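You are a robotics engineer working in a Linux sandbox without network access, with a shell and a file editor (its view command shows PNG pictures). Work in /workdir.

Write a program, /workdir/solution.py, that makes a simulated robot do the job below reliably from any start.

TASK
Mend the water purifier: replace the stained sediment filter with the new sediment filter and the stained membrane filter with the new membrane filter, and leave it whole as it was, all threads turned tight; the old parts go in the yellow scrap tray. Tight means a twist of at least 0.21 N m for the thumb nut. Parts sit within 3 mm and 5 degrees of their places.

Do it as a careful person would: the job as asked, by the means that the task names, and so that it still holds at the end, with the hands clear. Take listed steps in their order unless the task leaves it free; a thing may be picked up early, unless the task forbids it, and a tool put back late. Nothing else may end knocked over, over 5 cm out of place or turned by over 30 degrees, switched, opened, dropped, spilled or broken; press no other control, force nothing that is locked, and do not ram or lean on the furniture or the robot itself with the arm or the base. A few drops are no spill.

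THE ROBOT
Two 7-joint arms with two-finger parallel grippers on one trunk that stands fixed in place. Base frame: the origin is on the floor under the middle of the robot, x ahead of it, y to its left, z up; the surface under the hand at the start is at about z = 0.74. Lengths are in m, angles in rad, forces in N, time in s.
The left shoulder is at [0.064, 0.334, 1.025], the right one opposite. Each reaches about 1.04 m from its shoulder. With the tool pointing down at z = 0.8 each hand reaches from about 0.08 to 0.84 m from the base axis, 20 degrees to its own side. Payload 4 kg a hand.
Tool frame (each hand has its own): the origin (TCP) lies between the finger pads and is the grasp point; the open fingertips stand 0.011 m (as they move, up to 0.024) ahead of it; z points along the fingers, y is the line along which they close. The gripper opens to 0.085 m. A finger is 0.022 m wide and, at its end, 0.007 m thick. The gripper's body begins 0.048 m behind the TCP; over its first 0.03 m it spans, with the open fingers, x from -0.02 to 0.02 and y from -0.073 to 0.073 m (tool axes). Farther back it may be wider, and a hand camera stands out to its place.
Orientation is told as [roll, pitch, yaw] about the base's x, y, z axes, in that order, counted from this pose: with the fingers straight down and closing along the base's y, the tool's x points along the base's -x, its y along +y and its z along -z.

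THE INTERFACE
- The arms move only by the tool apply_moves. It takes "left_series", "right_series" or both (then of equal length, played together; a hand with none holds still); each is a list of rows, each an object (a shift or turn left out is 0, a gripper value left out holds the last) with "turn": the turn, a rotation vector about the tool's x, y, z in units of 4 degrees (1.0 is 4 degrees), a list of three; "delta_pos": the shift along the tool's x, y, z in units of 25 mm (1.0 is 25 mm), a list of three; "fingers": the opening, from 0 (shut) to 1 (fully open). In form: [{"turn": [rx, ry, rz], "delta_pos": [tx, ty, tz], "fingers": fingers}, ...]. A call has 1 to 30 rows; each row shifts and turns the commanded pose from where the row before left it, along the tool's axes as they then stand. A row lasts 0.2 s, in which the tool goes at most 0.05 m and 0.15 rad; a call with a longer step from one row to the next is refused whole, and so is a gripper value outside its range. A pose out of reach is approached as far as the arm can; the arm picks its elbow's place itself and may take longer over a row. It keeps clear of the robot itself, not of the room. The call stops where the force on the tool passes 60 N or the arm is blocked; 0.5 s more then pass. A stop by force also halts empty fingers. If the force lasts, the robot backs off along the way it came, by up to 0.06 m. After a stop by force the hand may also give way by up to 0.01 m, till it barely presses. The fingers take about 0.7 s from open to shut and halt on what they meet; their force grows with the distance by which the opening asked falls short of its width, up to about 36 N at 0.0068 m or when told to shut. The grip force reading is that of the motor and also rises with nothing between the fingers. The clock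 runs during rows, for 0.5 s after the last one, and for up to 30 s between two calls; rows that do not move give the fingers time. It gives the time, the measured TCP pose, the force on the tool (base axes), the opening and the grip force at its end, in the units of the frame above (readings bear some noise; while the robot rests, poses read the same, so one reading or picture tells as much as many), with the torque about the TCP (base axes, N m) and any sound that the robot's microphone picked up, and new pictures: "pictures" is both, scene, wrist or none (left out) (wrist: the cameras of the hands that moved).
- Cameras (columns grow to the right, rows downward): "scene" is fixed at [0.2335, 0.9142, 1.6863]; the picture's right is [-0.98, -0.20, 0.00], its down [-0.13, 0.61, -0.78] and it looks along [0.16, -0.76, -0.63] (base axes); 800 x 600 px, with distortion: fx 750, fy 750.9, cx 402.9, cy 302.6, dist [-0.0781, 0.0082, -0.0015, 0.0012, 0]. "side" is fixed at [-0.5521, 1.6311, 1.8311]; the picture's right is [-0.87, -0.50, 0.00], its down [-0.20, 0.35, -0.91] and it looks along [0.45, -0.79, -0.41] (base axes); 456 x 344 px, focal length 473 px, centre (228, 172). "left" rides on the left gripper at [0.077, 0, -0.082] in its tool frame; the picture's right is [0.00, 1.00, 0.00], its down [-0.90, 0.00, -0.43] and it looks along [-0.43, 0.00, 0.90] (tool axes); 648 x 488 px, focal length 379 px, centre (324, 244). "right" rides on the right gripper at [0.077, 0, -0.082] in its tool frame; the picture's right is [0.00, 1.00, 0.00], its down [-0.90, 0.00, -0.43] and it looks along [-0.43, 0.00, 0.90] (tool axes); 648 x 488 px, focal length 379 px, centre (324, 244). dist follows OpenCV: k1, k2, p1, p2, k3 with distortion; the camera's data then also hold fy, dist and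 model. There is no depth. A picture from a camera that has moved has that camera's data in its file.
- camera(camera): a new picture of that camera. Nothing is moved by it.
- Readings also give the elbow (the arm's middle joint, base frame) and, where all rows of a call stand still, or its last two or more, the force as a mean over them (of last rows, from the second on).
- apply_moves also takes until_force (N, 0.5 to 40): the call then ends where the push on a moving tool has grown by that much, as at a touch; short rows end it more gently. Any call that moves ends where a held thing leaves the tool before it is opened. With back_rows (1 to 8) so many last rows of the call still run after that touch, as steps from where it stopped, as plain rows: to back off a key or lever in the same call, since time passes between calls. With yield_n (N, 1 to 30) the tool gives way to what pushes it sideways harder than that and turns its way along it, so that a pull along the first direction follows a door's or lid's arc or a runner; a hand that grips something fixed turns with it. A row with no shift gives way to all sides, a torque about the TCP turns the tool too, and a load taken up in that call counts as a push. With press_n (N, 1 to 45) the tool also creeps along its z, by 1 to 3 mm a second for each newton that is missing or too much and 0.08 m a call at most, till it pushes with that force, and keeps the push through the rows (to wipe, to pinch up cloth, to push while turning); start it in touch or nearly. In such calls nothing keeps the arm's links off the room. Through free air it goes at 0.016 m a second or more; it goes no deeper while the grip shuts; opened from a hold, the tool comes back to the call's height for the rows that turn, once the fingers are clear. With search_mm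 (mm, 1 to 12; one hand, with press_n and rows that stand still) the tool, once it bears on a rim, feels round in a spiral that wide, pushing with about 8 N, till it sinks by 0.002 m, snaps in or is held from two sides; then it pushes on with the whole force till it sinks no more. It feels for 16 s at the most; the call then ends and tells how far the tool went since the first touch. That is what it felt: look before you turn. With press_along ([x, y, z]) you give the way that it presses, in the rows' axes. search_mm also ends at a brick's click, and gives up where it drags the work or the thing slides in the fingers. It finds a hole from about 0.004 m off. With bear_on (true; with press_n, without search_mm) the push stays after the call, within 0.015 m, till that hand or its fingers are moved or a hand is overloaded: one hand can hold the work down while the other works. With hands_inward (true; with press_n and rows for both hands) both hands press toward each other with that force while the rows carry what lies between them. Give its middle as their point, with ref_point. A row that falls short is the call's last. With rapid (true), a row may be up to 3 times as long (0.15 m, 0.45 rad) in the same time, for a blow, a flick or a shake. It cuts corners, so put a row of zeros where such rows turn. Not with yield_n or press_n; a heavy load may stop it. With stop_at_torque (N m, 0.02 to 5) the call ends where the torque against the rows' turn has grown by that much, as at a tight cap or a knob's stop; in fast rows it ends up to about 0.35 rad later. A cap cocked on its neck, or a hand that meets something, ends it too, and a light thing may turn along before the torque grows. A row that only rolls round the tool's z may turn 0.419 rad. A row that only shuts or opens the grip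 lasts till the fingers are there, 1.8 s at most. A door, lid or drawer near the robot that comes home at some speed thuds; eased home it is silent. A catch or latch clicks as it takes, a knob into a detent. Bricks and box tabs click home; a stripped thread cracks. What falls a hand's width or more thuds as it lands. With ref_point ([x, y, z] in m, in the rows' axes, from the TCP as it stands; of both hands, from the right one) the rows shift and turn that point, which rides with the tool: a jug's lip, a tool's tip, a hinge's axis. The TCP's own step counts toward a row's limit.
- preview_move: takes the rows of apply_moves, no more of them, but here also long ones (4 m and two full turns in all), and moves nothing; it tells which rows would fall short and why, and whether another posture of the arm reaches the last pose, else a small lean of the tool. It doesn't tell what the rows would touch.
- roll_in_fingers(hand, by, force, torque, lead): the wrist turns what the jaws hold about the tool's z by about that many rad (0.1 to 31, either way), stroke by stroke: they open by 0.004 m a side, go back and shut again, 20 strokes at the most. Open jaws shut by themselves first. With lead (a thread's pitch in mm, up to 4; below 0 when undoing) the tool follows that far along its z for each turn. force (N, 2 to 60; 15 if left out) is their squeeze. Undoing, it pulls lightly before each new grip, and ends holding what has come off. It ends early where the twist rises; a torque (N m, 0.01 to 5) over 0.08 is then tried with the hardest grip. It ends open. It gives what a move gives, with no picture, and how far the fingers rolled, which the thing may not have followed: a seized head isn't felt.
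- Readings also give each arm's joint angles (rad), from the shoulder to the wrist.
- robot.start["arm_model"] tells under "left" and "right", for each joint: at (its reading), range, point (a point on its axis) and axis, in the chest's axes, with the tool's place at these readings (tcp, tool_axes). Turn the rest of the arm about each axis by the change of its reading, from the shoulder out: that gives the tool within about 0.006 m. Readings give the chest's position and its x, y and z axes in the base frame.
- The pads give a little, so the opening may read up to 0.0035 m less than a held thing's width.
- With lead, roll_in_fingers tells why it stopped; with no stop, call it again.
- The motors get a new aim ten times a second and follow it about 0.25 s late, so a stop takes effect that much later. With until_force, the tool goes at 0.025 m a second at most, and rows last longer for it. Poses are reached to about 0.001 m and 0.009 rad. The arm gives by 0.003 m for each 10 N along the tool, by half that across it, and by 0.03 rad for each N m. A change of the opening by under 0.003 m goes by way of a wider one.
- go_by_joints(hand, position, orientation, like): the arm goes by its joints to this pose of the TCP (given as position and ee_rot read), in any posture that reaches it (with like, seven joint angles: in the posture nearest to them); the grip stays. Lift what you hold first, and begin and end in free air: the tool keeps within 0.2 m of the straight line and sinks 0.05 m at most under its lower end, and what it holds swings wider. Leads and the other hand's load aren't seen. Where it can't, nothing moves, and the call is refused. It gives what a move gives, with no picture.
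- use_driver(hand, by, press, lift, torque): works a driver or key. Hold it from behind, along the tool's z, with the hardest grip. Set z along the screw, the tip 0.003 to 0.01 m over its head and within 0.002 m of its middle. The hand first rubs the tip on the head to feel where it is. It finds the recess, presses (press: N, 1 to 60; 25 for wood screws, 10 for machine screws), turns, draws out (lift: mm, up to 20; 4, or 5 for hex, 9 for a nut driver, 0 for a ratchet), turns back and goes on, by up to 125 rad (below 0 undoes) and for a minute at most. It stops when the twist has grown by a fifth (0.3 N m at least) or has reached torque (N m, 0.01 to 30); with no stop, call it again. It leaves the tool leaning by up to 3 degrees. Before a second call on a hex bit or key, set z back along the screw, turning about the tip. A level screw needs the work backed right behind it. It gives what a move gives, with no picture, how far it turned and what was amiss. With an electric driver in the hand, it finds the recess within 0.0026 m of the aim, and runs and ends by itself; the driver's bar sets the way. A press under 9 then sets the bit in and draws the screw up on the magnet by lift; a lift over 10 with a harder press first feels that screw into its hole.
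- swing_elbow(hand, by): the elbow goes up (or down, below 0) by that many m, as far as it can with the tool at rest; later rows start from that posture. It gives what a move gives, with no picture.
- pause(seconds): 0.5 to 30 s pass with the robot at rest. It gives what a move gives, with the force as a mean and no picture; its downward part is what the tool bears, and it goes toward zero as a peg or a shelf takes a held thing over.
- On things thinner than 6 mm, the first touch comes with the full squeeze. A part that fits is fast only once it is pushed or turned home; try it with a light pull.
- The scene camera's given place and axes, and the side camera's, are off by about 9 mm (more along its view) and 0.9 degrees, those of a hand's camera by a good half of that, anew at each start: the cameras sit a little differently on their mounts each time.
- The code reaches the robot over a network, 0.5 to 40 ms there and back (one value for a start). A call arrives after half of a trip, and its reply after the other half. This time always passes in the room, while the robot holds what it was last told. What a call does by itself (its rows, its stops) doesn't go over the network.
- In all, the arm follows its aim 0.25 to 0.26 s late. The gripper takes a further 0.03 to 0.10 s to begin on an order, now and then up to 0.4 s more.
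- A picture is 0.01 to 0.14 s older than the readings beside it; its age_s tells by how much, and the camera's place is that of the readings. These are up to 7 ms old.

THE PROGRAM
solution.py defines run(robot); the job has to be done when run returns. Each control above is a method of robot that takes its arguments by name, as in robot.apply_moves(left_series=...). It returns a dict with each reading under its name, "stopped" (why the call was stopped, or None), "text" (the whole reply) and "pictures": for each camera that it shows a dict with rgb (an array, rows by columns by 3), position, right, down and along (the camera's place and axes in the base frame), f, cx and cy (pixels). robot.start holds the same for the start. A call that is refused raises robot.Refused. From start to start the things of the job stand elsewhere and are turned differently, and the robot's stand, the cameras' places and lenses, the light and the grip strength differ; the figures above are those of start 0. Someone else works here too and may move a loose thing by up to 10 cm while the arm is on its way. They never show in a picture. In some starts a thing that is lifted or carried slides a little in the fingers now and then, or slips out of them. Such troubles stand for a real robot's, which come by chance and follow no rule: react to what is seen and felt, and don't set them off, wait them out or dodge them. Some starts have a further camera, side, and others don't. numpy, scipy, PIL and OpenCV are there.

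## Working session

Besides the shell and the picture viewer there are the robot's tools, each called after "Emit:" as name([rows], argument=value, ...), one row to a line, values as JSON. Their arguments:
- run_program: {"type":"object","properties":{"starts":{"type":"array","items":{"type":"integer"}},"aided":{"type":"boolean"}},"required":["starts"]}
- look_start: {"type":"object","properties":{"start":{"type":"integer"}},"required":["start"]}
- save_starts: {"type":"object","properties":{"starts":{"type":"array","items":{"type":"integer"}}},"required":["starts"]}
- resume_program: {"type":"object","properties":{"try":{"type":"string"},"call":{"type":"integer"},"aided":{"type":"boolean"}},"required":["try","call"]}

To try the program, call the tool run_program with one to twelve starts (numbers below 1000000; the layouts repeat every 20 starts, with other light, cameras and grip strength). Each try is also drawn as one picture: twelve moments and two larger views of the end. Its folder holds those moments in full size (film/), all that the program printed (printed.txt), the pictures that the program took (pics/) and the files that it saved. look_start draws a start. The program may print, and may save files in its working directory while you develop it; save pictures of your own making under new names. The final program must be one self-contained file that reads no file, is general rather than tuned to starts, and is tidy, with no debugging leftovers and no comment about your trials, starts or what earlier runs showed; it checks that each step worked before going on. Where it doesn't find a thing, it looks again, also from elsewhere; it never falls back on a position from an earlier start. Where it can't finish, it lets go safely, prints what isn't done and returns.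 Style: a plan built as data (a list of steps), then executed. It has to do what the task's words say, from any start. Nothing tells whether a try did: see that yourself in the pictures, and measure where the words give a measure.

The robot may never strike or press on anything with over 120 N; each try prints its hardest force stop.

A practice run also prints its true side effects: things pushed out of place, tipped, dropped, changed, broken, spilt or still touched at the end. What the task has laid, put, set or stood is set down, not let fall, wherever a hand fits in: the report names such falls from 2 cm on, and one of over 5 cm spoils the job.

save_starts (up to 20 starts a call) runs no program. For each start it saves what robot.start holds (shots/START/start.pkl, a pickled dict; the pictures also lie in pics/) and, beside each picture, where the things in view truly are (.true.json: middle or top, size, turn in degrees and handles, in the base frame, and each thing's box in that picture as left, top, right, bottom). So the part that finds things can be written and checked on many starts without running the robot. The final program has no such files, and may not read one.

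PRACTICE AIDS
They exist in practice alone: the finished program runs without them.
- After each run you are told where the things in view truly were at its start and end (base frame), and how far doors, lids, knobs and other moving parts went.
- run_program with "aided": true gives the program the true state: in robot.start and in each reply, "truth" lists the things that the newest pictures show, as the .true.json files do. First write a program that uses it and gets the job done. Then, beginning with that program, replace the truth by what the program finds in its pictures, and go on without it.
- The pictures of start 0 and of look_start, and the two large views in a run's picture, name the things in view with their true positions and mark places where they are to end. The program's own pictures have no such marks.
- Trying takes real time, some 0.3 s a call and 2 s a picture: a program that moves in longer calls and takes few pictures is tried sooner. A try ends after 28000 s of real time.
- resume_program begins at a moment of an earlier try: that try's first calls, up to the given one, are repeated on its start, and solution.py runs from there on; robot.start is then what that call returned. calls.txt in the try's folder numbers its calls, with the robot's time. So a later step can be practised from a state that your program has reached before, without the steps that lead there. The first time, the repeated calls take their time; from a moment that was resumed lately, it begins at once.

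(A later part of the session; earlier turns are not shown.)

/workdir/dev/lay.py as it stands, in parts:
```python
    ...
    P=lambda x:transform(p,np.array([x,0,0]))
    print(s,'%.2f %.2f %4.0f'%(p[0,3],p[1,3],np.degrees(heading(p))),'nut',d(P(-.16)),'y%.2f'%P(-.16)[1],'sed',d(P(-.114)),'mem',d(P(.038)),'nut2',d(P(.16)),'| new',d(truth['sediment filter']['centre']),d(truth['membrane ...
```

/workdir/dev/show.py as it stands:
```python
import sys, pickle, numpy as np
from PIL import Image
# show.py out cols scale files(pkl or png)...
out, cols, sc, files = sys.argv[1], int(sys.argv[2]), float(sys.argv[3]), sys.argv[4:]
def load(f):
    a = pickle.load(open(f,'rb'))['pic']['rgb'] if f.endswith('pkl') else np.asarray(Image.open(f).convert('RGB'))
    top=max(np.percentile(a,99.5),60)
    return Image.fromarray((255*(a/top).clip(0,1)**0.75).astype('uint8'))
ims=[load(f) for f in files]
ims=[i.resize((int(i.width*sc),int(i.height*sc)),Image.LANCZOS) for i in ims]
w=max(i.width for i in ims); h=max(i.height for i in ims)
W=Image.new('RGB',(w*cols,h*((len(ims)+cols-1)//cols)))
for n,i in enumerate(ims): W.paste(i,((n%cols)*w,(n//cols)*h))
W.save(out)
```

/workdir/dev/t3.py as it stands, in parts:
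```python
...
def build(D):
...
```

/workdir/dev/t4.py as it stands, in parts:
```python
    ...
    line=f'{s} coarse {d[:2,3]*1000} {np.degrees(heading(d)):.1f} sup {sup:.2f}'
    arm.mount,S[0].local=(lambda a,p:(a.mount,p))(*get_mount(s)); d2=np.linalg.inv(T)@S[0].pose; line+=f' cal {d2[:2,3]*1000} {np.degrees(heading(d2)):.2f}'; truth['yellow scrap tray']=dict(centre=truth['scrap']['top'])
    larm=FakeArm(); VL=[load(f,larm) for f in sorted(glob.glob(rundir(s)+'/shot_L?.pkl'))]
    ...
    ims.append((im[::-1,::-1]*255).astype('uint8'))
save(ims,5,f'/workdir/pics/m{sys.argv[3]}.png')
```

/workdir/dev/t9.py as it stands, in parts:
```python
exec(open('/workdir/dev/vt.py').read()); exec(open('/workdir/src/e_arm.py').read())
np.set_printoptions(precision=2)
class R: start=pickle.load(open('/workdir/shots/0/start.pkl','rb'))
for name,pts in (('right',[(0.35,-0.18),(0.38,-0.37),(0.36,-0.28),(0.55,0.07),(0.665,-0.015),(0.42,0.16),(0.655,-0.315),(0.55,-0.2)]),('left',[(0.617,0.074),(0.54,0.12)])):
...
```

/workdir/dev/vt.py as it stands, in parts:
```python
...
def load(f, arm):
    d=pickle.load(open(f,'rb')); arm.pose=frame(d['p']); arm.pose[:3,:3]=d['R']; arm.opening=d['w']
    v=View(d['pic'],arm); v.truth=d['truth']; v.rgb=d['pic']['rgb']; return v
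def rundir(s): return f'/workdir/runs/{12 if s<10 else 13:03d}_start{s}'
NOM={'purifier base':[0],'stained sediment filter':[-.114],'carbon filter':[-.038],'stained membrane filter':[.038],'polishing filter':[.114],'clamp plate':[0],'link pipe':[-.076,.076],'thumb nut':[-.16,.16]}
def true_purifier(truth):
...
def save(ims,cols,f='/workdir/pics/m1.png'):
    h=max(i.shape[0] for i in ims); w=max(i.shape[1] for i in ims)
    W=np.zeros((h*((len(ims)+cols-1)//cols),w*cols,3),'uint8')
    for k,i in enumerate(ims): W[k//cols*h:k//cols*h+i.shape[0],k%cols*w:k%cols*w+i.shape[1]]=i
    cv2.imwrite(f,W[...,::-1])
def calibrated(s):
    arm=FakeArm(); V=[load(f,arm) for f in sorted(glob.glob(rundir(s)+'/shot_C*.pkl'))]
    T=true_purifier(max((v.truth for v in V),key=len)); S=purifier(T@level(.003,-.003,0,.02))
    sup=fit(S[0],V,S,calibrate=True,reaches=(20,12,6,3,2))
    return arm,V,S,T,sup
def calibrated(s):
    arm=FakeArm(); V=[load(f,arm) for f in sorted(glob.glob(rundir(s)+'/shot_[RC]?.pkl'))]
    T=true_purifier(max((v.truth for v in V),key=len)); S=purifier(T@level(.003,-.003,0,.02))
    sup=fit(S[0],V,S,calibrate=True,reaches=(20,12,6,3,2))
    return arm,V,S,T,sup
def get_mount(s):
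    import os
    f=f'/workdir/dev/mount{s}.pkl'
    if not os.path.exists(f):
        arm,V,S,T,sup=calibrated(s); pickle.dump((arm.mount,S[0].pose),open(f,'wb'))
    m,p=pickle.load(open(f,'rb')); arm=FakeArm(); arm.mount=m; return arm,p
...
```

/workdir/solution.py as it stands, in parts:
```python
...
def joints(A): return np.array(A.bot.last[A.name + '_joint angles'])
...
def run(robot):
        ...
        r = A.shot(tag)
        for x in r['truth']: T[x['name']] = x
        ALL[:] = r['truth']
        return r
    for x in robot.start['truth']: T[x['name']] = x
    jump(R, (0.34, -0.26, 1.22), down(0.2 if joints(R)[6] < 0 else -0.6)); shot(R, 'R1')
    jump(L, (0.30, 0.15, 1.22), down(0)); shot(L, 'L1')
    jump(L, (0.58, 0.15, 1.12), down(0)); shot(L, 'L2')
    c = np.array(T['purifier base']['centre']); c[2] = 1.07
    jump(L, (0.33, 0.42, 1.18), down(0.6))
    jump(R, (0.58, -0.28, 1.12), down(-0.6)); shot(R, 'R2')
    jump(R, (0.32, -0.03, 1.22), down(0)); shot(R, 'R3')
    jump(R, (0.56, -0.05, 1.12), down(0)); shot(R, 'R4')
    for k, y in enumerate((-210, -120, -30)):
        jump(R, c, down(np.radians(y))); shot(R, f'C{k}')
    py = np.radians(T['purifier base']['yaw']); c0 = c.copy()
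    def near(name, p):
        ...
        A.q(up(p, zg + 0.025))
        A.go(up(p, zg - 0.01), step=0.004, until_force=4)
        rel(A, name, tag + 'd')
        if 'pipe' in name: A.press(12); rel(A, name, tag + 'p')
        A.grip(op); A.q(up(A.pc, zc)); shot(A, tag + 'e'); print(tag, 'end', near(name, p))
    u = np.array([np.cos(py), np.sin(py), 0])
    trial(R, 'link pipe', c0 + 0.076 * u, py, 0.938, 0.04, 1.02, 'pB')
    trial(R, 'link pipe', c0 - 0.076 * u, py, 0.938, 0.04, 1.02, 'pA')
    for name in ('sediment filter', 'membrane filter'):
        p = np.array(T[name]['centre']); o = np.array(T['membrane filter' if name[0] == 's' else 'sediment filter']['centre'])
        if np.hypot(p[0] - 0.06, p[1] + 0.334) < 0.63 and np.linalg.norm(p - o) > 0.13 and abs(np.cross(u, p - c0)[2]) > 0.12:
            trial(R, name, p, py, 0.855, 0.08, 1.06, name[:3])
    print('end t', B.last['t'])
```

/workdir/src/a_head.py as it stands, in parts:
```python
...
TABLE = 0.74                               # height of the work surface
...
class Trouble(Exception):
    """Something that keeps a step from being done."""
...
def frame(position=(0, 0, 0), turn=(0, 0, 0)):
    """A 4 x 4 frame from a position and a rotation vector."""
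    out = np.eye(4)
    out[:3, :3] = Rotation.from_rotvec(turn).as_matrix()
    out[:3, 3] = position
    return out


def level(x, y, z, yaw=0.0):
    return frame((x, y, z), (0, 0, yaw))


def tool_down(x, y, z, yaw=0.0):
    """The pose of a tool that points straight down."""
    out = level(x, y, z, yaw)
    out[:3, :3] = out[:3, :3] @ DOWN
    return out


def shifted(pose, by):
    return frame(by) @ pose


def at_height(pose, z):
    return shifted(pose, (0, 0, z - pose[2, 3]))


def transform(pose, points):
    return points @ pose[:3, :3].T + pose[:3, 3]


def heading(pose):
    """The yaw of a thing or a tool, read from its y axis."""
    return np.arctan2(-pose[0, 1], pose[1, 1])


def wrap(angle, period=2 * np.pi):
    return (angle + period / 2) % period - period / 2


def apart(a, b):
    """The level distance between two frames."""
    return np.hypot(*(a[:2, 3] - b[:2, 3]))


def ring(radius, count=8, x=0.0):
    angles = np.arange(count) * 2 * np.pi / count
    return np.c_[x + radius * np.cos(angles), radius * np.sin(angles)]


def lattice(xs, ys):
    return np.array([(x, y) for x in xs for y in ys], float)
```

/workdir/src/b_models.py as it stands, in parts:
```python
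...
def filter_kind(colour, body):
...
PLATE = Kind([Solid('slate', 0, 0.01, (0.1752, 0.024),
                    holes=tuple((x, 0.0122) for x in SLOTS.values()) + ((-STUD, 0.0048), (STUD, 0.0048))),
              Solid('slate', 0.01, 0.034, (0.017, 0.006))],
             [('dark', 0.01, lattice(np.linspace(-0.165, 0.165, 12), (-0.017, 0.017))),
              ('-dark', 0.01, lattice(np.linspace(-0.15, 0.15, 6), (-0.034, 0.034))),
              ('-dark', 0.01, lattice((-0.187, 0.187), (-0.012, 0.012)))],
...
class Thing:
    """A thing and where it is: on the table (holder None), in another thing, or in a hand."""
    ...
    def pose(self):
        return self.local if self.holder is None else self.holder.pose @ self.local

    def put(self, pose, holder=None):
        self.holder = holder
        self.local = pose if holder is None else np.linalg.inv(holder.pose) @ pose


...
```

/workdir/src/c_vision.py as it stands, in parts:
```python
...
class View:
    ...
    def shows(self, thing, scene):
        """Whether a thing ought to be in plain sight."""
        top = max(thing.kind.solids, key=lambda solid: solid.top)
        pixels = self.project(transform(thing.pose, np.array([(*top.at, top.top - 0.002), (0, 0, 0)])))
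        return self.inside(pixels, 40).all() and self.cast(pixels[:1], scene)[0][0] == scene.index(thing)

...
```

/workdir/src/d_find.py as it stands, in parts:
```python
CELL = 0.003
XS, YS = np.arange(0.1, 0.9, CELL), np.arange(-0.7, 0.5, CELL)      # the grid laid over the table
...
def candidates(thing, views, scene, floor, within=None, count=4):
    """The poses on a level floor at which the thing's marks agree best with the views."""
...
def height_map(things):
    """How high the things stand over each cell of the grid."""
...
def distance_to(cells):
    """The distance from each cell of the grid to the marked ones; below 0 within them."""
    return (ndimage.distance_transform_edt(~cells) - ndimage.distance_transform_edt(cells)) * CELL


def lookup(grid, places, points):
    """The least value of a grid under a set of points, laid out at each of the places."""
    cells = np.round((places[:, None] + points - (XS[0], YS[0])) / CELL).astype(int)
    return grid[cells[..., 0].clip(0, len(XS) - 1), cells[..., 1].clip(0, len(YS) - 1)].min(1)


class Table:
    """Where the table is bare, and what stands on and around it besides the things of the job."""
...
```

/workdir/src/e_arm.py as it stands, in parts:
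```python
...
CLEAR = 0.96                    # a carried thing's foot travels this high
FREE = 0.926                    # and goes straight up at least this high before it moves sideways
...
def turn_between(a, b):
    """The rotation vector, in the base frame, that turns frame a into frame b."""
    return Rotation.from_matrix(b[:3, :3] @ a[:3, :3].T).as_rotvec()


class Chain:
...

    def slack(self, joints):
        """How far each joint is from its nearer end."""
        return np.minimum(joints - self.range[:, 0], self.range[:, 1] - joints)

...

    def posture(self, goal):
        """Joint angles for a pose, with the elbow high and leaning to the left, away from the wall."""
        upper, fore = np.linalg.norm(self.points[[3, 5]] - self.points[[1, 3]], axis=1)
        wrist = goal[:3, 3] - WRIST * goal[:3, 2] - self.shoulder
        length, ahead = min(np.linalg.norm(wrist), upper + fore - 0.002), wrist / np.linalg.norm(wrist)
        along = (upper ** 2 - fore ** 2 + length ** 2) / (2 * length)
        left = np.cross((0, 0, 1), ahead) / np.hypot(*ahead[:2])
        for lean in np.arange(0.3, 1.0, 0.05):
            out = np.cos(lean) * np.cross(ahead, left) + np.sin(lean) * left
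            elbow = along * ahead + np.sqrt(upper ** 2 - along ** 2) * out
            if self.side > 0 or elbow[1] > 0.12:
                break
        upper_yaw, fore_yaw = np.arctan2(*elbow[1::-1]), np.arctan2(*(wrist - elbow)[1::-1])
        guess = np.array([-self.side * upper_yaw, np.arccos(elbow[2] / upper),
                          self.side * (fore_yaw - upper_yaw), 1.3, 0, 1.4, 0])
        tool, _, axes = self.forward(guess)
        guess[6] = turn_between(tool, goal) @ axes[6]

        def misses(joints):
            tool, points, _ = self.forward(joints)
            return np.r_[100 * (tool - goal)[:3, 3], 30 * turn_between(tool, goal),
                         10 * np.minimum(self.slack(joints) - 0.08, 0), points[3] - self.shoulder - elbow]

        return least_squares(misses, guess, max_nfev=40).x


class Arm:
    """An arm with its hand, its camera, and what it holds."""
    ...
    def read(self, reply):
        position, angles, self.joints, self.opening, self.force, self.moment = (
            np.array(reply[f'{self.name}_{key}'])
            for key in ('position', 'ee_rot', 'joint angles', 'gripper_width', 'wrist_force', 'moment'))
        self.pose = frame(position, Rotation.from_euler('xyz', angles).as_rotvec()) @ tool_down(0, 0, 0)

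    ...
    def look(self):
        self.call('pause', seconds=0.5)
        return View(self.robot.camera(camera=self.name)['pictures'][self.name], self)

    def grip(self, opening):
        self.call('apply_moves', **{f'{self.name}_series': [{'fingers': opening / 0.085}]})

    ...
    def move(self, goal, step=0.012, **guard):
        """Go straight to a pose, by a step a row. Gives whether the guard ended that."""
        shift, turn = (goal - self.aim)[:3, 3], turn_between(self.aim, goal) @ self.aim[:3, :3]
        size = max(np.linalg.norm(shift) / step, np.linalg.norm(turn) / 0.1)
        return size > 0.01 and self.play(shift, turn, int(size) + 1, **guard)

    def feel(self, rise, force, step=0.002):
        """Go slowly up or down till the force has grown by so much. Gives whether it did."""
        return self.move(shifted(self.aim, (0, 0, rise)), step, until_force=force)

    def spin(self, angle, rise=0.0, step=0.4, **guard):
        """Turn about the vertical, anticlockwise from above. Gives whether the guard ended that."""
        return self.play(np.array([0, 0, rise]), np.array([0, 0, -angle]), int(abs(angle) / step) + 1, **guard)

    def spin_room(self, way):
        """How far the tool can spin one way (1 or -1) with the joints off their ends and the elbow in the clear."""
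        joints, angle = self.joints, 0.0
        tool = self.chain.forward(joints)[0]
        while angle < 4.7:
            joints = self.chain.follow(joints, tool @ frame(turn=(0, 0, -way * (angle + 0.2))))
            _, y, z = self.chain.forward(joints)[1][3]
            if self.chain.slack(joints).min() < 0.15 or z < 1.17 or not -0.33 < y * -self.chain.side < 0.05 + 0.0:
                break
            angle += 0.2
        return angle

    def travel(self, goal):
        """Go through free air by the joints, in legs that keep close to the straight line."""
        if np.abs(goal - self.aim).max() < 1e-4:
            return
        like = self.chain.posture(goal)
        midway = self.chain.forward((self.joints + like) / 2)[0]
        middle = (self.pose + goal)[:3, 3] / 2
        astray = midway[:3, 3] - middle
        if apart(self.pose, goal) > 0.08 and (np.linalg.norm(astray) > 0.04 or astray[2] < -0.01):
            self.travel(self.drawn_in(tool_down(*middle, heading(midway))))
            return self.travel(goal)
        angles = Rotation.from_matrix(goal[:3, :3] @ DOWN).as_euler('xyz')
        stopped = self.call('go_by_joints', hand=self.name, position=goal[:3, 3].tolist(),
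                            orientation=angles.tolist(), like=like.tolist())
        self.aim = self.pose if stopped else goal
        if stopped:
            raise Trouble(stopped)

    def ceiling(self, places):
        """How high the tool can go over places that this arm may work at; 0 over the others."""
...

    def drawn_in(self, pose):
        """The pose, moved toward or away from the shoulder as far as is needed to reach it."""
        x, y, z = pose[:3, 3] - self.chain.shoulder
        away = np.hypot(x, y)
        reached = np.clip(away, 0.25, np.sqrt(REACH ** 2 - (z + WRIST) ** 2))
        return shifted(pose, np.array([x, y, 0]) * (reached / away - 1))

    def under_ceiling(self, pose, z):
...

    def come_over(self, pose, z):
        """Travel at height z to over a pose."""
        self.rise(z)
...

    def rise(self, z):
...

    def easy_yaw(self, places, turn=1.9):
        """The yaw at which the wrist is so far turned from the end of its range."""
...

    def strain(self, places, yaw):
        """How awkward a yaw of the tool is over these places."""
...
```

```bash
cd /workdir; python3 - <<'EOF'
p='/workdir/src/e_arm.py'; s=open(p).read()
a=s.index('    def slack(self'); b=s.index('    def posture(')
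s=s[:a]+s[b:]
s=s.replace('''            return np.r_[100 * (tool - goal)[:3, 3], 30 * turn_between(tool, goal),
                         10 * np.minimum(self.slack(joints) - 0.08, 0), points[3] - self.shoulder - elbow]
''','''            beyond = joints - joints.clip(self.range[:, 0] + 0.08, self.range[:, 1] - 0.08)
            return np.r_[100 * (tool - goal)[:3, 3], 30 * turn_between(tool, goal),
                         10 * beyond, points[3] - self.shoulder - elbow]
''')
a=s.index('    def spin_room('); b=s.index('    def travel(')
s=s[:a]+'''    def spin_room(self, way):
        """How far the tool can spin one way (1 or -1) within the yaws that suit the arm."""
        return 1.8 - way * wrap(heading(self.aim) - self.easy_yaw(self.aim[:2, 3], 2.5))

'''+s[b:]
open(p,'w').write(s)
EOF
cat > src/f_job.py <<'EOF'
# ---------------------------------------------------------------- the bench

SURVEY = [(0.34, -0.26, 1.22, -0.6), (0.58, -0.28, 1.12, -0.6), (0.56, -0.05, 1.12, 0.0),
          (0.32, -0.03, 1.22, 0.0), (0.32, 0.12, 1.15, 0.0)]
SEARCH = [(0.48, 0.1, 1.1, -0.8), (0.48, 0.1, 1.1, -2.8), (0.45, -0.25, 1.15, -2.0), (0.45, -0.25, 1.15, -3.8)]
SURE = 0.35                     # the share of its edges that must show for a thing to count as found
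YAWS = np.radians(np.arange(0, 360, 15))


def turned(points, yaw):
    return points @ level(0, 0, 0, yaw)[:2, :2].T


def hand_outline(opening):
    """The hand from above at yaw 0, in tiers: the height of each over the TCP, and points that cover it."""
    pad = opening / 2
    return [(-0.024, lattice((-0.011, 0.011), (-pad - 0.012, -pad, pad, pad + 0.012))),
            (0.015, lattice((-0.02, 0.02), np.linspace(-0.073, 0.073, 9))),
            (0.048, np.r_[ring(0.06, 12), lattice((-0.11, -0.08), (-0.03, 0, 0.03))])]


def footprint(kind):
    """Points that cover a thing from above."""
    x, y = np.max([np.abs(solid.at) + solid.size for solid in kind.solids], axis=0)
    return lattice(np.linspace(-x, x, int(x / 0.008) + 2), (-y, 0, y))


def hold_pose(kind, pose, yaw):
    """The pose of a tool, near this yaw, that holds a thing of this kind at this pose."""
    if kind.period:
        yaw += wrap(heading(pose) - yaw, kind.period)
    return tool_down(pose[0, 3], pose[1, 3], pose[2, 3] + kind.grip, yaw)


class Bench:
    """The things of the job: where they are, and where there is room."""

    def __init__(self):
        self.base = Thing('purifier', BASE)
        self.tray = Thing('scrap tray', TRAY)
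        self.table = None
        parts = [('stained sediment filter', filter_kind('orange', 'brown'), SLOTS['orange'], 0.03),
                 ('carbon filter', filter_kind('green', 'white'), SLOTS['green'], 0.03),
                 ('stained membrane filter', filter_kind('blue', 'brown'), SLOTS['blue'], 0.03),
                 ('polishing filter', filter_kind('purple', 'white'), SLOTS['purple'], 0.03),
                 ('clamp plate', PLATE, 0, 0.155),
                 ('first nut', NUT, -STUD, 0.165), ('second nut', NUT, STUD, 0.165),
                 ('first pipe', PIPE, -0.076, 0.168), ('second pipe', PIPE, 0.076, 0.168)]
        self.seats = {name: level(x, 0, z) for name, _, x, z in parts}
        things = [self.base, self.tray] + [Thing(name, kind, self.base, self.seats[name]) for name, kind, *_ in parts]
        for use, colour in (('sediment', 'orange'), ('membrane', 'blue')):
            things.append(Thing(f'new {use} filter', filter_kind(colour, 'white')))
            self.seats[f'new {use} filter'] = self.seats[f'stained {use} filter']
        self.things = {thing.name: thing for thing in things}

    @property
    def scene(self):
        """The things whose place is known."""
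        return [thing for thing in self.things.values()
                if not thing.lost and not getattr(thing.holder, 'lost', False)]

    def seat(self, thing):
        return self.base.pose @ self.seats[thing.name]

    def locate(self, thing, views, within=None):
        """Find a thing on the table: where it was, or else within some distance. Gives whether it was found."""
        before, lost = thing.local, thing.lost
        others = [other for other in self.scene if thing not in (other, other.holder)]
        thing.lost = False
        if not lost and fit(thing, views, self.scene) > SURE:
            return True
        results = [(SURE, None)]
        thing.local = np.eye(4) if before is None else before
        for thing.local in candidates(thing, views, self.scene, TABLE, within):
            if all(apart(thing.pose, other.pose) > 0.02 for other in others):
                results.append((fit(thing, views, self.scene), thing.local))
        found = max(results, key=lambda result: result[0])[1]
        thing.local, thing.lost = (before, lost) if found is None else (found, False)
        return found is not None

    def obstacles(self, thing):
        """How high the other things stand; the tray as if it were full."""
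        heights = height_map([other for other in self.scene if other is not thing])
        return np.maximum(heights, 0.16 * (height_map([self.tray]) > 0) * (self.tray.holder is None))

    def ease(self, arm, kind, heights, z, places, yaws):
        """How freely the hand can hold a thing with its TCP at height z: a score for each yaw and place."""
        score = -0.002 * np.array([arm.strain(places, yaw) for yaw in yaws])
        for weight, standing in ((1.0, heights), (0.3, self.table.clutter)):
            tiers = [(distance_to(standing > z + over - TABLE - 0.004), points)
                     for over, points in hand_outline(kind.opening)]
            score += weight * np.array([np.min([lookup(gaps, places, turned(points, yaw)) for gaps, points in tiers],
                                               axis=0) for yaw in yaws]).clip(max=0.02)
        return score

    def free_spot(self, thing, arms, taken=()):
        """The pose in which the first arm best sets a thing down on the table, within reach of all the arms."""
        heights = height_map([other for other in self.scene if other is not thing] + list(taken))
        heights[height_map([self.tray]) > 0] = 0.16
        floor = np.minimum(distance_to(~self.table.bare) + 0.01, distance_to(heights > 0))
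        places = lattice(XS[::3], YS[::3])
        places = places[lookup(floor, places, np.zeros((1, 2))) > 0.01]
        for arm in arms:
            places = places[arm.ceiling(places) > FREE + thing.kind.grip + 0.01]
        if not len(places):
            raise Trouble(f'there is no room to put the {thing.name} down')
        z = TABLE + thing.kind.grip
        room = np.array([lookup(floor, places, turned(footprint(thing.kind), yaw)) for yaw in YAWS])
        score = (2 * room.clip(max=0.02) + 0.5 * room.clip(max=0.04)
                 + self.ease(arms[0], thing.kind, heights, z, places, YAWS)
                 - 0.02 * np.linalg.norm(places - self.seat(thing)[:2, 3], axis=1))
        yaw, place = np.unravel_index(score.argmax(), score.shape)
        if room[yaw, place] < 0.004:
            raise Trouble(f'there is no room to put the {thing.name} down')
        return tool_down(*places[place], z, YAWS[yaw])

    def scrap_spot(self, thing, arm):
        """The pose in which an arm best stands a filter in the tray."""
        heights = height_map([other for other in self.scene if other not in (thing, self.tray)])
        places = self.tray.pose[:2, 3] + turned(lattice((-0.02, 0, 0.02), (-0.048, 0.048)), heading(self.tray.pose))
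        z = TABLE + 0.004 + thing.kind.grip
        score = (self.ease(arm, thing.kind, heights, z, places, YAWS)
                 + 2 * lookup(distance_to(heights > 0), places, ring(0.026)).clip(max=0.03)
                 - (arm.ceiling(places) < FREE + thing.kind.grip)
                 - 0.02 * np.linalg.norm(places - self.tray.pose[:2, 3], axis=1))
        yaw, place = np.unravel_index(score.argmax(), score.shape)
        return tool_down(*places[place], z, YAWS[yaw])


# ---------------------------------------------------------------- the job

PITCH = 0.00125 / (2 * np.pi)   # a nut's rise for each radian
NUT_LEAD_IN = 0.006             # a loose nut rests this far above its seat
NUDGES = np.r_[[(0, 0)], ring(0.0012, 6), ring(0.0024, 12)]


class Job:
    """The steps of the job. Each checks its own result, and can be begun again after a Trouble."""

    def __init__(self, robot):
        self.arms = [Arm(robot, 'right'), Arm(robot, 'left')]
        self.bench = Bench()

    # ---- looking

    def use(self, arm):
        """Get the other arm out of the way, and this one's camera calibrated."""
        for other in self.arms:
            if other is not arm:
                other.travel(other.rest)
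        if not arm.calibrated and not self.bench.base.lost:
            self.calibrate(arm, [], FIXED)

    def calibrate(self, arm, views, play):
        """Fit the camera's place on the hand to views of the purifier from all around."""
        base = self.bench.base
        place = transform(base.pose, np.array([-0.1 * (arm.name == 'left'), 0, 0]))[:2]
        for turn in (0.9, 2.5, 4.1):
            arm.travel(arm.drawn_in(tool_down(*place, 1.07, arm.easy_yaw(place, turn))))
            views.append(arm.look())
        if fit(base, views, self.bench.scene, play, calibrate=True, reaches=(20, 12, 6, 3, 2)) < SURE:
            arm.mount = np.eye(4)
            base.lost = True
            raise Trouble('the purifier does not look as it should')
        arm.calibrated = True

    def survey(self):
        """Find all things, and where the table is free."""
        arm, bench = self.arms[0], self.bench
        self.use(arm)
        views = []
        for viewpoint in SURVEY:
            arm.travel(tool_down(*viewpoint))
            views.append(arm.look())
        bench.base.local, bench.base.lost = np.eye(4), False
        bench.base.local = candidates(bench.base, views, list(bench.things.values()), TABLE)[0]
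        self.calibrate(arm, views, ON_TABLE)
        self.search(views)
        bench.table = Table(views, bench.scene)

    def search(self, views=()):
        """Find the things that are lost, looking from one place after another."""
        arm, viewpoints = self.arms[0], iter(SURVEY + SEARCH if not views else SEARCH)
        while True:
            lost = [thing for thing in self.bench.things.values()
                    if thing.lost and not (views and self.bench.locate(thing, views))]
            if not lost:
                return
            viewpoint = next(viewpoints, None)
            if viewpoint is None:
                raise Trouble(f'the {lost[0].name} is nowhere to be seen')
            self.use(arm)
            arm.travel(tool_down(*viewpoint))
            views = [arm.look()]

    def sight(self, arm, thing):
        """Make sure of a thing's place by a picture, and note any loose thing that has been moved. Gives the view."""
        bench, view = self.bench, arm.look()
        thing = thing.holder or thing
        before = thing.pose
        thing.lost = not bench.locate(thing, [view], within=0.13)
        for other in bench.scene:
            if other.holder is None and other not in (thing, bench.base) and view.shows(other, bench.scene):
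                bench.locate(other, [view], within=0.13)
        if thing.lost or apart(thing.pose, before) > 0.01:
            raise Trouble(f'the {thing.name} is not where it was')
        return view

    # ---- handling

    def arm_for(self, kind, *poses):
        """The arm that can lift a thing at all of these poses; the right one where both can with ease."""
        def margin(arm):
            return min(min(arm.ceiling(pose[:2, 3]) for pose in poses) - FREE - kind.grip, 0.03)
        arm = max(self.arms, key=margin)
        return arm if margin(arm) >= 0 else None

    def grasp(self, arm, thing, goal=None):
        """Shut the fingers on a thing, after a look from high up and another from close by."""
        bench, kind = self.bench, thing.kind
        in_row = thing.holder is bench.base and kind is not NUT
        yaws = heading(thing.pose) + np.array([0, np.pi]) if kind.period else YAWS
        if in_row and not kind.period:
            yaws = heading(bench.base.pose) + np.array([0, np.pi])
        heights = height_map([other for other in bench.scene if other is not thing])
        score = bench.ease(arm, kind, heights * (thing.holder is not bench.base), thing.pose[2, 3] + kind.grip,
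                           thing.pose[None, :2, 3], yaws)[:, 0]
        if kind.period and goal is not None:
            score -= 0.002 * arm.strain(goal[:2, 3], yaws - heading(thing.pose) + heading(goal))
        yaw = yaws[score.argmax()]
        self.use(arm)
        arm.come_over(hold_pose(kind, thing.pose, yaw), CLEAR + kind.grip)
        arm.grip(kind.opening)
        for _ in range(2):
            self.sight(arm, thing)
            arm.move(shifted(hold_pose(kind, thing.pose, yaw), (0, 0, 0.05)) if thing.pose[2, 3] < 0.85
                     else arm.under_ceiling(hold_pose(kind, thing.pose, yaw), thing.pose[2, 3] + kind.grip + 0.04))
        if arm.move(hold_pose(kind, thing.pose, yaw), step=0.005, until_force=5):
            raise Trouble(f'the fingers met something on their way to the {thing.name}')
        arm.grip(0)
        if abs(arm.opening - kind.width) > 0.004:
            arm.grip(kind.opening)
            raise Trouble(f'the fingers did not get hold of the {thing.name}')

    def lift(self, arm, thing):
        """Take up the thing that is between the shut fingers."""
        turn = np.round(wrap(heading(arm.pose) - heading(thing.pose)) / np.pi) * np.pi * (thing.kind.period > 0)
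        along, _, below = transform(np.linalg.inv(arm.pose), thing.pose[:3, 3])
        before = thing.holder, thing.local
        thing.holder, thing.local = arm, frame((along, 0, below)) @ np.linalg.inv(tool_down(0, 0, 0, turn))
        arm.held = thing
        if arm.feel(min(0.03, arm.ceiling(arm.aim[:2, 3]) - arm.aim[2, 3]), force=12, step=0.005):
            arm.held, (thing.holder, thing.local) = None, before
            arm.grip(thing.kind.opening)
            raise Trouble(f'the {thing.name} is stuck')
        arm.rise(CLEAR + thing.kind.grip)

    def fetch(self, thing, goal=None):
        """Get a thing into a hand that can bring it to the goal, if need be by way of the other. Gives that arm."""
        goals = [] if goal is None else [goal]
        while thing.holder not in self.arms or (goals and not thing.holder.serves(thing.kind, goal)):
            if thing.holder in self.arms:
                arms = [thing.holder, self.arm_for(thing.kind, goal)]
                if arms[1] is None:
                    raise Trouble(f'the place for the {thing.name} is out of reach')
                self.set_down(thing, self.bench.free_spot(thing, arms))
            arm = self.arm_for(thing.kind, thing.pose, *goals) or self.arm_for(thing.kind, thing.pose)
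            if arm is None:
                raise Trouble(f'the {thing.name} is out of reach')
            self.grasp(arm, thing, goal)
            self.lift(arm, thing)
        return thing.holder

    def let_go(self, thing, holder, local=None):
        """Open the fingers and rise from a thing, which is now in this holder."""
        arm = thing.holder
        thing.put(thing.pose, holder)
        if local is not None:
            thing.local = local
        arm.held = None
        arm.grip(thing.kind.opening)
        arm.rise(CLEAR + thing.kind.grip)

    def set_down(self, thing, spot, holder=None):
        """Set the held thing down at a spot on the table or in the tray, and see that it stands there."""
        arm, bench = thing.holder, self.bench
        arm.come_over(spot, CLEAR + thing.kind.grip)
        places = [other.pose for other in bench.scene if other.holder is None]
        self.sight(arm, holder) if holder else self.watch(arm)
        if any(apart(*pair) > 0.01 for pair in zip(places, [other.pose for other in bench.scene if other.holder is None])):
            raise Trouble('something has been moved')
        arm.move(shifted(spot, (0, 0, 0.025)))
        if not arm.feel(-0.045, force=3, step=0.003):
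            raise Trouble(f'the {thing.name} found nothing to stand on')
        thing.put(level(*thing.pose[:2, 3], spot[2, 3] - thing.kind.grip, heading(thing.pose)), arm)
        self.let_go(thing, holder)
        if fit(thing, [arm.look()], bench.scene) < SURE:
            thing.put(thing.pose)
            thing.lost = True
            raise Trouble(f'the {thing.name} is not where it was set down')

    def watch(self, arm):
        bench, view = self.bench, arm.look()
        for other in bench.scene:
            if other.holder is None and other is not bench.base and view.shows(other, bench.scene):
                bench.locate(other, [view], within=0.13)

    def insert(self, thing, rest=0.0):
        """Bring a thing to its seat and lower it till it bears, so far above that; nudge it off any rim."""
        bench, kind = self.bench, thing.kind
        arm = self.fetch(thing, bench.seat(thing))
        place = bench.seat(thing)[:2, 3]
        turn = 0.0
        if kind is NUT:
            turn = arm.easy_yaw(place) - heading(bench.base.pose)
        elif not kind.period:
            turn = min((0, np.pi), key=lambda flip: arm.strain(place, heading(bench.base.pose) + flip))

        def goal(rise):
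            return bench.seat(thing) @ level(0, 0, rest + rise, turn) @ np.linalg.inv(thing.local)

        aside = goal(0)[:3, 1] * np.sign(goal(0)[:2, 1] @ (arm.chain.shoulder[:2] - place))
        arm.come_over(shifted(goal(0), 0.06 * aside), CLEAR + kind.grip)
        self.sight(arm, bench.base)
        arm.come_over(goal(0), CLEAR + kind.grip)
        z = min(goal(0.04)[2, 3], arm.ceiling(place))
        if kind is not PLATE:
            arm.move(at_height(goal(0), z))
            self.sight(arm, bench.base)
        for nudge in NUDGES:
            arm.move(at_height(shifted(goal(0), (*nudge, 0)), z))
            touched = arm.feel(goal(-0.012)[2, 3] - z, force=4)
            if touched and arm.pose[2, 3] < goal(0.003)[2, 3]:
                return arm
            z = arm.aim[2, 3] + 0.003
            arm.move(at_height(arm.aim, z))
        raise Trouble(f'the {thing.name} does not go into its place')

    def check_seated(self, arm, thing):
        """See that a part sits in its place."""
        bench, seat = self.bench, thing.local
        view = self.sight(arm, bench.base)
        support = fit(thing, [view], bench.scene, reaches=(7, 3, 2))
        off, thing.local = apart(thing.local, seat), seat
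        if support < SURE or off > 0.003:
            raise Trouble(f'the {thing.name} does not sit in its place')

    def regrip(self, arm, way):
        """Take a new hold on a nut, for a stroke one way. Gives how long that can be."""
        if arm.spin_room(way) < 1.0:
            arm.grip(NUT.opening)
            arm.spin(-way * arm.spin_room(-way))
            arm.grip(0)
            if abs(arm.opening - NUT.width) > 0.004:
                raise Trouble('the fingers lost their hold on the nut')
        return arm.spin_room(way)

    def stroke(self, arm, nut, angle, **options):
        """Turn a nut along its thread. Gives whether the guard on the torque ended that."""
        room, z = arm.spin_room(1), arm.aim[2, 3]
        stopped = arm.spin(angle, PITCH * angle, **options)
        nut.local = shifted(nut.local, (0, 0, PITCH * (room - arm.spin_room(1))))
        return stopped

    def caught(self, arm):
        """Whether a light pull shows the nut to be on its thread."""
        start = arm.aim
        held = arm.feel(0.005, force=3.5, step=0.001)
        arm.move(start)
        return held

    def hold_nut(self, nut):
        arm = self.arm_for(NUT, nut.pose)
        if arm is None:
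            raise Trouble(f'the {nut.name} is out of reach')
        self.grasp(arm, nut)
        return arm

    # ---- the steps

    def unscrew(self, nut):
        if nut.holder is not self.bench.base:
            return
        arm = self.hold_nut(nut)
        for _ in range(20):
            self.stroke(arm, nut, self.regrip(arm, 1))
            if nut.local[2, 3] - self.bench.seats[nut.name][2, 3] > NUT_LEAD_IN / 2 and not self.caught(arm):
                return self.lift(arm, nut)
        raise Trouble(f'the {nut.name} does not come off')

    def lay_aside(self, thing):
        if thing.holder is None:
            return
        arm, plate = self.fetch(thing), self.bench.things['clamp plate']
        taken = []
        if plate.holder is self.bench.base:
            spot = self.bench.free_spot(plate, self.arms[:1])
            taken = [Thing('room for the plate', PLATE, None, level(*spot[:2, 3], TABLE, heading(spot)))]
        self.set_down(thing, self.bench.free_spot(thing, [arm], taken))

    def scrap(self, thing):
        tray = self.bench.tray
        if thing.holder is not tray:
            arm = self.fetch(thing, tray.pose)
            self.set_down(thing, self.bench.scrap_spot(thing, arm), tray)

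    def put_in(self, thing):
        if thing.holder is self.bench.base:
            arm = self.arm_for(thing.kind, thing.pose)
            self.grasp(arm, thing)
            self.lift(arm, thing)
        arm = self.insert(thing)
        arm.feel(-0.005, force=8, step=0.001)
        self.let_go(thing, self.bench.base, self.bench.seats[thing.name])
        self.check_seated(arm, thing)

    def screw_on(self, nut):
        """Start a nut on its stud, and run it down till it is nearly home."""
        seat = self.bench.seats[nut.name]
        if nut.holder is self.bench.base:
            arm = self.hold_nut(nut)
        else:
            arm = self.insert(nut, NUT_LEAD_IN)
            arm.held, nut.holder, nut.local = None, self.bench.base, shifted(seat, (0, 0, NUT_LEAD_IN))
        while (left := (nut.local - seat)[2, 3] - 0.001) > 0.0001:
            if self.stroke(arm, nut, -min(self.regrip(arm, -1), left / PITCH), stop_at_torque=0.12):
                break
        if not self.caught(arm):
            self.lift(arm, nut)
            raise Trouble(f'the {nut.name} did not take the thread')
        arm.grip(NUT.opening)
        arm.rise(CLEAR + NUT.grip)

    def tighten(self, nut, torque):
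        arm = self.hold_nut(nut)
        for _ in range(10):
            if self.stroke(arm, nut, -self.regrip(arm, -1), step=0.15, stop_at_torque=0.1):
                break
        for _ in range(60):
            if arm.moment[2] >= torque:
                break
            self.regrip(arm, -1)
            self.stroke(arm, nut, -0.04)
        else:
            raise Trouble(f'the {nut.name} does not get tight')
        nut.local = self.bench.seats[nut.name]
        arm.grip(NUT.opening)
        arm.rise(CLEAR + NUT.grip)

    def withdraw(self):
        for arm in self.arms:
            arm.travel(arm.rest)

    # ---- running them

    def back_off(self):
        """Bring both hands up into free air."""
        for arm in self.arms:
            if not arm.held and arm.opening < NUT.opening - 0.004:
                arm.grip(NUT.opening)
            arm.rise(CLEAR + (arm.held.kind if arm.held else NUT).grip)

    def attempt(self, step, arguments):
        """Do a step, starting it again after a Trouble. Gives whether it got done."""
        arguments = [self.bench.things.get(argument, argument) for argument in arguments]
        for count in range(6):
            try:
                if count:
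                    self.back_off()
                if self.bench.table:
                    self.search()
                step(self, *arguments)
                return True
            except Trouble as trouble:
                print(f'{step.__name__}: {trouble}')
        return False


PLAN = [
    (Job.survey,),
    (Job.lay_aside, 'first pipe'),
    (Job.lay_aside, 'second pipe'),
    (Job.unscrew, 'first nut'),
    (Job.lay_aside, 'first nut'),
    (Job.unscrew, 'second nut'),
    (Job.lay_aside, 'second nut'),
    (Job.lay_aside, 'clamp plate'),
    (Job.scrap, 'stained sediment filter'),
    (Job.put_in, 'new sediment filter'),
    (Job.scrap, 'stained membrane filter'),
    (Job.put_in, 'new membrane filter'),
    (Job.put_in, 'clamp plate'),
    (Job.screw_on, 'second nut'),
    (Job.screw_on, 'first nut'),
    (Job.tighten, 'first nut', 0.1),
    (Job.tighten, 'second nut', 0.3),
    (Job.tighten, 'first nut', 0.3),
    (Job.tighten, 'second nut', 0.3),
    (Job.put_in, 'second pipe'),
    (Job.put_in, 'first pipe'),
    (Job.withdraw,),
]


def run(robot):
    job = Job(robot)
    for index, (step, *arguments) in enumerate(PLAN):
        if not job.attempt(step, arguments):
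            print('Not done:', '; '.join(' '.join(map(str, [step.__name__, *rest])) for step, *rest in PLAN[index:]))
            return
    print('The purifier is mended.')
EOF
python3 - <<'EOF'
p='/workdir/src/e_arm.py'; s=open(p).read()
s=s.replace('''    def drawn_in(self''','''    def serves(self, kind, pose):
        return self.ceiling(pose[:2, 3]) >= FREE + kind.grip

    def drawn_in(self''')
open(p,'w').write(s)
EOF
cat > dev/wrap.py <<'EOF'


# ================= practice wrapper (not part of the final program)
import builtins as _b, pickle as _pk, os as _os, time as _time, traceback as _tb
np.set_printoptions(suppress=True, linewidth=250, precision=1)
_S = dict(t=0.0, n=0, truth=None, cpu=0.0)
def log(*a):
    with open('log.txt', 'a') as f: _b.print('%4d %6.1f' % (_S['n'], _S['t']), *a, file=f)
def print(*a):
    log('PRINT', *a); _b.print('%.0f' % _S['t'], *a)
class _Robot:
    def __init__(s, robot): s._r = robot; s.start = robot.start; s.Refused = robot.Refused
    def __getattr__(s, name):
        if name.startswith('_'): raise AttributeError(name)
        def f(**k):
            _S['n'] += 1
            try: r = getattr(s._r, name)(**k)
            except s.Refused as e:
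                log('REFUSED', name, k, e); raise
            _S['t'] = r.get('t', _S['t'])
            if name == 'camera': _S['truth'] = r.get('truth'); return r
            if name == 'pause': return r
            a = k.get('hand') or ('left' if 'left_series' in k else 'right')
            rows = k.get(a + '_series', [])
            what = 'joints' if not rows else 'grip' if 'fingers' in rows[0] else 'rows%d' % len(rows)
            ex = [l[:110] for l in r['text'].split('\n') if not l.startswith(('left_', 'right_', 'chest', 't:', 'hardest', 'stops so far', 'truth')) and 'joints allow' not in l]
            ex = ['FORCE' if 'changed by as much' in l else 'TORQUE' if 'torque grew' in l else l for l in ex]
            log('  ', a[0], what, *[f'{x}={k[x]}' for x in k if x in ('until_force', 'stop_at_torque')], np.array(r[a + '_position']) * 1000, 'rot', r[a + '_ee_rot'], 'F', r[a + '_wrist_force'], 'M', r[a + '_moment'], 'w', r[a + '_gripper_width'], 'elb', np.round(np.array(r[a + '_elbow']) * 100).astype(int), *ex)
            return r
        return f
def _true(thing):
    if not _S['truth'] or thing.local is None: return ''
    name = {'purifier': 'purifier base', 'scrap tray': 'scrap'}.get(thing.name, thing.name.replace('new ', ''))
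    name = 'thumb nut' if 'nut' in name else 'link pipe' if 'pipe' in name else name
    top = max(s.top for s in thing.kind.solids); c = transform(thing.pose, np.array([0, 0, top / 2]))
    xs = [x for x in _S['truth'] if x['name'] == name]
    if not xs: return 'true -'
    x = min(xs, key=lambda x: np.linalg.norm(np.array(x.get('centre', x.get('top'))) - c))
    dy = np.degrees(wrap(heading(thing.pose) - np.radians(x['yaw']), np.pi)) if thing.kind.period else 0
    return f"err {(c - x.get('centre', x.get('top'))) * 1000} {dy:.1f} tilt {x.get('tilt')}"
_fit = fit
def fit(thing, views, scene, *a, **k):
    p = thing.pose; s = _fit(thing, views, scene, *a, **k)
    log('  fit', thing.name, 'sup %.2f' % s, 'moved', (thing.pose - p)[:3, 3] * 1000, 'at', thing.pose[:3, 3] * 1000, '%.1f' % np.degrees(heading(thing.pose)), _true(thing))
    return s
_look = Arm.look
def _dump(job):
    return {t.name: (t.holder.name if t.holder else None, t.local, t.lost) for t in job.bench.things.values()}
def _lookw(self):
    v = _look(self); job = _S['job']
    with open('views.pkl', 'ab') as f:
        _pk.dump(dict(n=_S['n'], arm=self.name, tool=self.pose, opening=self.opening, mount=self.mount, things=_dump(job), truth=_S['truth']), f)
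    log('LOOK', self.name, ('held %s %s' % (self.held.name, _true(self.held))) if self.held else '')
    return v
Arm.look = _lookw
_attempt = Job.attempt
def _attemptw(self, step, arguments):
    _S['index'] += 1
    with open('state%02d.pkl' % _S['index'], 'wb') as f:
        _pk.dump(dict(index=_S['index'], n=_S['n'], t=_S['t'], start={k: _S['start'][k] for k in ('arm_model', 'chest position')}, things=_dump(self), table=self.bench.table and {k: v for k, v in vars(self.bench.table).items()},
                      arms=[dict(mount=a.mount, calibrated=a.calibrated, aim=a.aim, held=a.held and a.held.name) for a in self.arms]), f)
    log('STEP', _S['index'], step.__name__, *arguments, 'cpu %.0f' % _time.process_time())
    return _attempt(self, step, arguments)
Job.attempt = _attemptw
_init = Job.__init__
def _initw(self, robot):
    _init(self, robot); _S['job'] = self; st = _S.get('state')
    if st:
        holders = {**self.bench.things, **{a.name: a for a in self.arms}}
        for name, (h, local, lost) in st['things'].items():
            t = self.bench.things[name]; t.holder, t.local, t.lost = holders.get(h), local, lost
        self.bench.table = Table.__new__(Table); vars(self.bench.table).update(st['table'])
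        for a, d in zip(self.arms, st['arms']):
            vars(a).update(d); a.held = self.bench.things.get(d['held'])
Job.__init__ = _initw
_run = run
def run(robot):
    global PLAN
    robot = _Robot(robot); _S['index'] = -1; plan = PLAN
    if 'arm_model' not in robot.start:
        st = _S['state'] = _pk.load(open(RESUME, 'rb')); robot.start = {**robot.start, **st['start']}
        _S.update(index=st['index'] - 1, n=st['n'], t=st['t']); PLAN = PLAN[st['index']:]
    if STOP: PLAN = PLAN[:STOP - _S['index'] - 1]
    _S['start'] = robot.start
    try: _run(robot)
    except Exception:
        log(_tb.format_exc()); raise
    finally: PLAN = plan
    log('END cpu %.0f' % _time.process_time())
EOF
cat > dev/build.sh <<'EOF'
#!/bin/bash
# build.sh [final] | build.sh dev [RESUME state file] [STOP index]
cd /workdir; cat src/*.py > solution.py
if [ "$1" != final ]; then cat dev/wrap.py >> solution.py; echo "RESUME, STOP = '$2', ${3:-0}" >> solution.py; fi
python3 -c "import ast;ast.parse(open('solution.py').read())" && wc -l solution.py
EOF
chmod +x dev/build.sh; dev/build.sh dev; python3 --version; python3 -m pyflakes solution.py 2>&1 | head
```

```text
1303 solution.py
Python 3.13.15
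python3.13: No module named pyflakes
```

```bash
cd /workdir; cat > dev/t10.py <<'EOF'
exec(open('/workdir/dev/vt.py').read()); exec(open('/workdir/src/e_arm.py').read()); exec(open('/workdir/src/f_job.py').read())
class R: start=pickle.load(open('/workdir/shots/0/start.pkl','rb'))
ims=[]
for s in range(int(sys.argv[1]),int(sys.argv[2])):
    arm,p=get_mount(s); V=[load(f,arm) for f in sorted(glob.glob(rundir(s)+'/shot_[RC]?.pkl'))]
    J=Job(R); B=J.bench; B.base.local,B.base.lost=p,False; t=time.time()
    ok=[B.locate(x,V) for x in B.things.values() if x.lost]
    B.table=T=Table(V,B.scene); line=f'{s} {ok} '
    im=np.zeros(T.bare.shape+(3,)); im[T.bare]=(0,.5,0); im[T.clutter>0]=(0,0,.7); im[T.clutter>1]=(.5,.5,.5); im[height_map(B.scene)>0]=(.8,0,0)
    for n in ('first pipe','second pipe','first nut','second nut','clamp plate'):
        th=B.things[n]; A=J.arm_for(th.kind,th.pose); plate=B.things['clamp plate']; taken=[]
        try:
            if th is not plate:
                spot=B.free_spot(plate,J.arms[:1]); taken=[Thing('r',PLATE,None,level(*spot[:2,3],TABLE,heading(spot)))]
            spot=B.free_spot(th,[A],taken)
        except Trouble as e: line+=f' {n}: NONE'; continue
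        th.put(level(*spot[:2,3],TABLE,heading(spot))); im[height_map([th])>0]=(1,1,1); line+=f' {A.name[0]}'
        for over,pts in hand_outline(th.kind.opening)[::2]:
            c=((spot[:2,3]+turned(pts,heading(spot))-(XS[0],YS[0]))/CELL).astype(int); im[c[:,0],c[:,1]]=(1,1,0)
    for n in ('stained sediment filter','stained membrane filter'):
        th=B.things[n]; spot=B.scrap_spot(th,J.arms[0]); th.put(level(*spot[:2,3],TABLE,heading(spot)),B.tray); im[height_map([th])>0]=(1,.6,0)
        for over,pts in hand_outline(th.kind.opening)[::2]:
            c=((spot[:2,3]+turned(pts,heading(spot))-(XS[0],YS[0]))/CELL).astype(int); im[c[:,0],c[:,1]]=(1,1,0)
    for n in ('new sediment filter','new membrane filter'):
        th=B.things[n]; A=J.arm_for(th.kind,th.pose,B.seat(th)); line+=f' | {A and A.name}'
    print(line,'%.0f s'%(time.time()-t),flush=True)
    ims.append((im[::-1,::-1]*255).astype('uint8')[20:,40:])
save(ims,5,f'/workdir/pics/m{sys.argv[3]}.png')
EOF
export OMP_NUM_THREADS=1; python3 dev/t10.py 0 10 1 > /tmp/a.txt 2>&1 & python3 dev/t10.py 10 20 2 > /tmp/b.txt 2>&1; wait; cat /tmp/a.txt /tmp/b.txt; python3 dev/show.py pics/m3.png 1 1 pics/m1.png pics/m2.png
```

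```text
0 [True, True, True]  r r r r r | left | left 21 s
1 [True, True, True]  r r r r r | right | left 22 s
2 [True, True, True]  r r r r r | right | left 24 s
3 [True, True, True]  r r r r r | right | right 22 s
4 [True, True, True]  r r r r r | right | right 22 s
5 [True, True, True]  r r r r r | left | left 22 s
6 [True, True, True]  r r r r r | right | None 24 s
7 [True, True, True]  r r r r r | right | None 22 s
8 [True, True, True]  r r r r r | right | right 19 s
9 [True, True, True]  r r r r r | right | left 11 s
10 [True, True, True]  r r l r r | left | right 19 s
11 [True, True, True]  r r r r r | right | right 19 s
12 [True, True, True]  r r r r r | right | right 23 s
13 [True, True, True]  r r r r r | left | right 20 s
14 [True, True, True]  r r r r r | right | right 20 s
15 [True, True, True]  r r r r r | right | right 22 s
16 [True, True, True]  r r r r r | left | left 21 s
17 [True, True, True]  r r r r r | right | None 20 s
18 [True, True, True]  r r r r r | right | right 20 s
19 [True, True, True]  r r r r r | right | right 15 s
```

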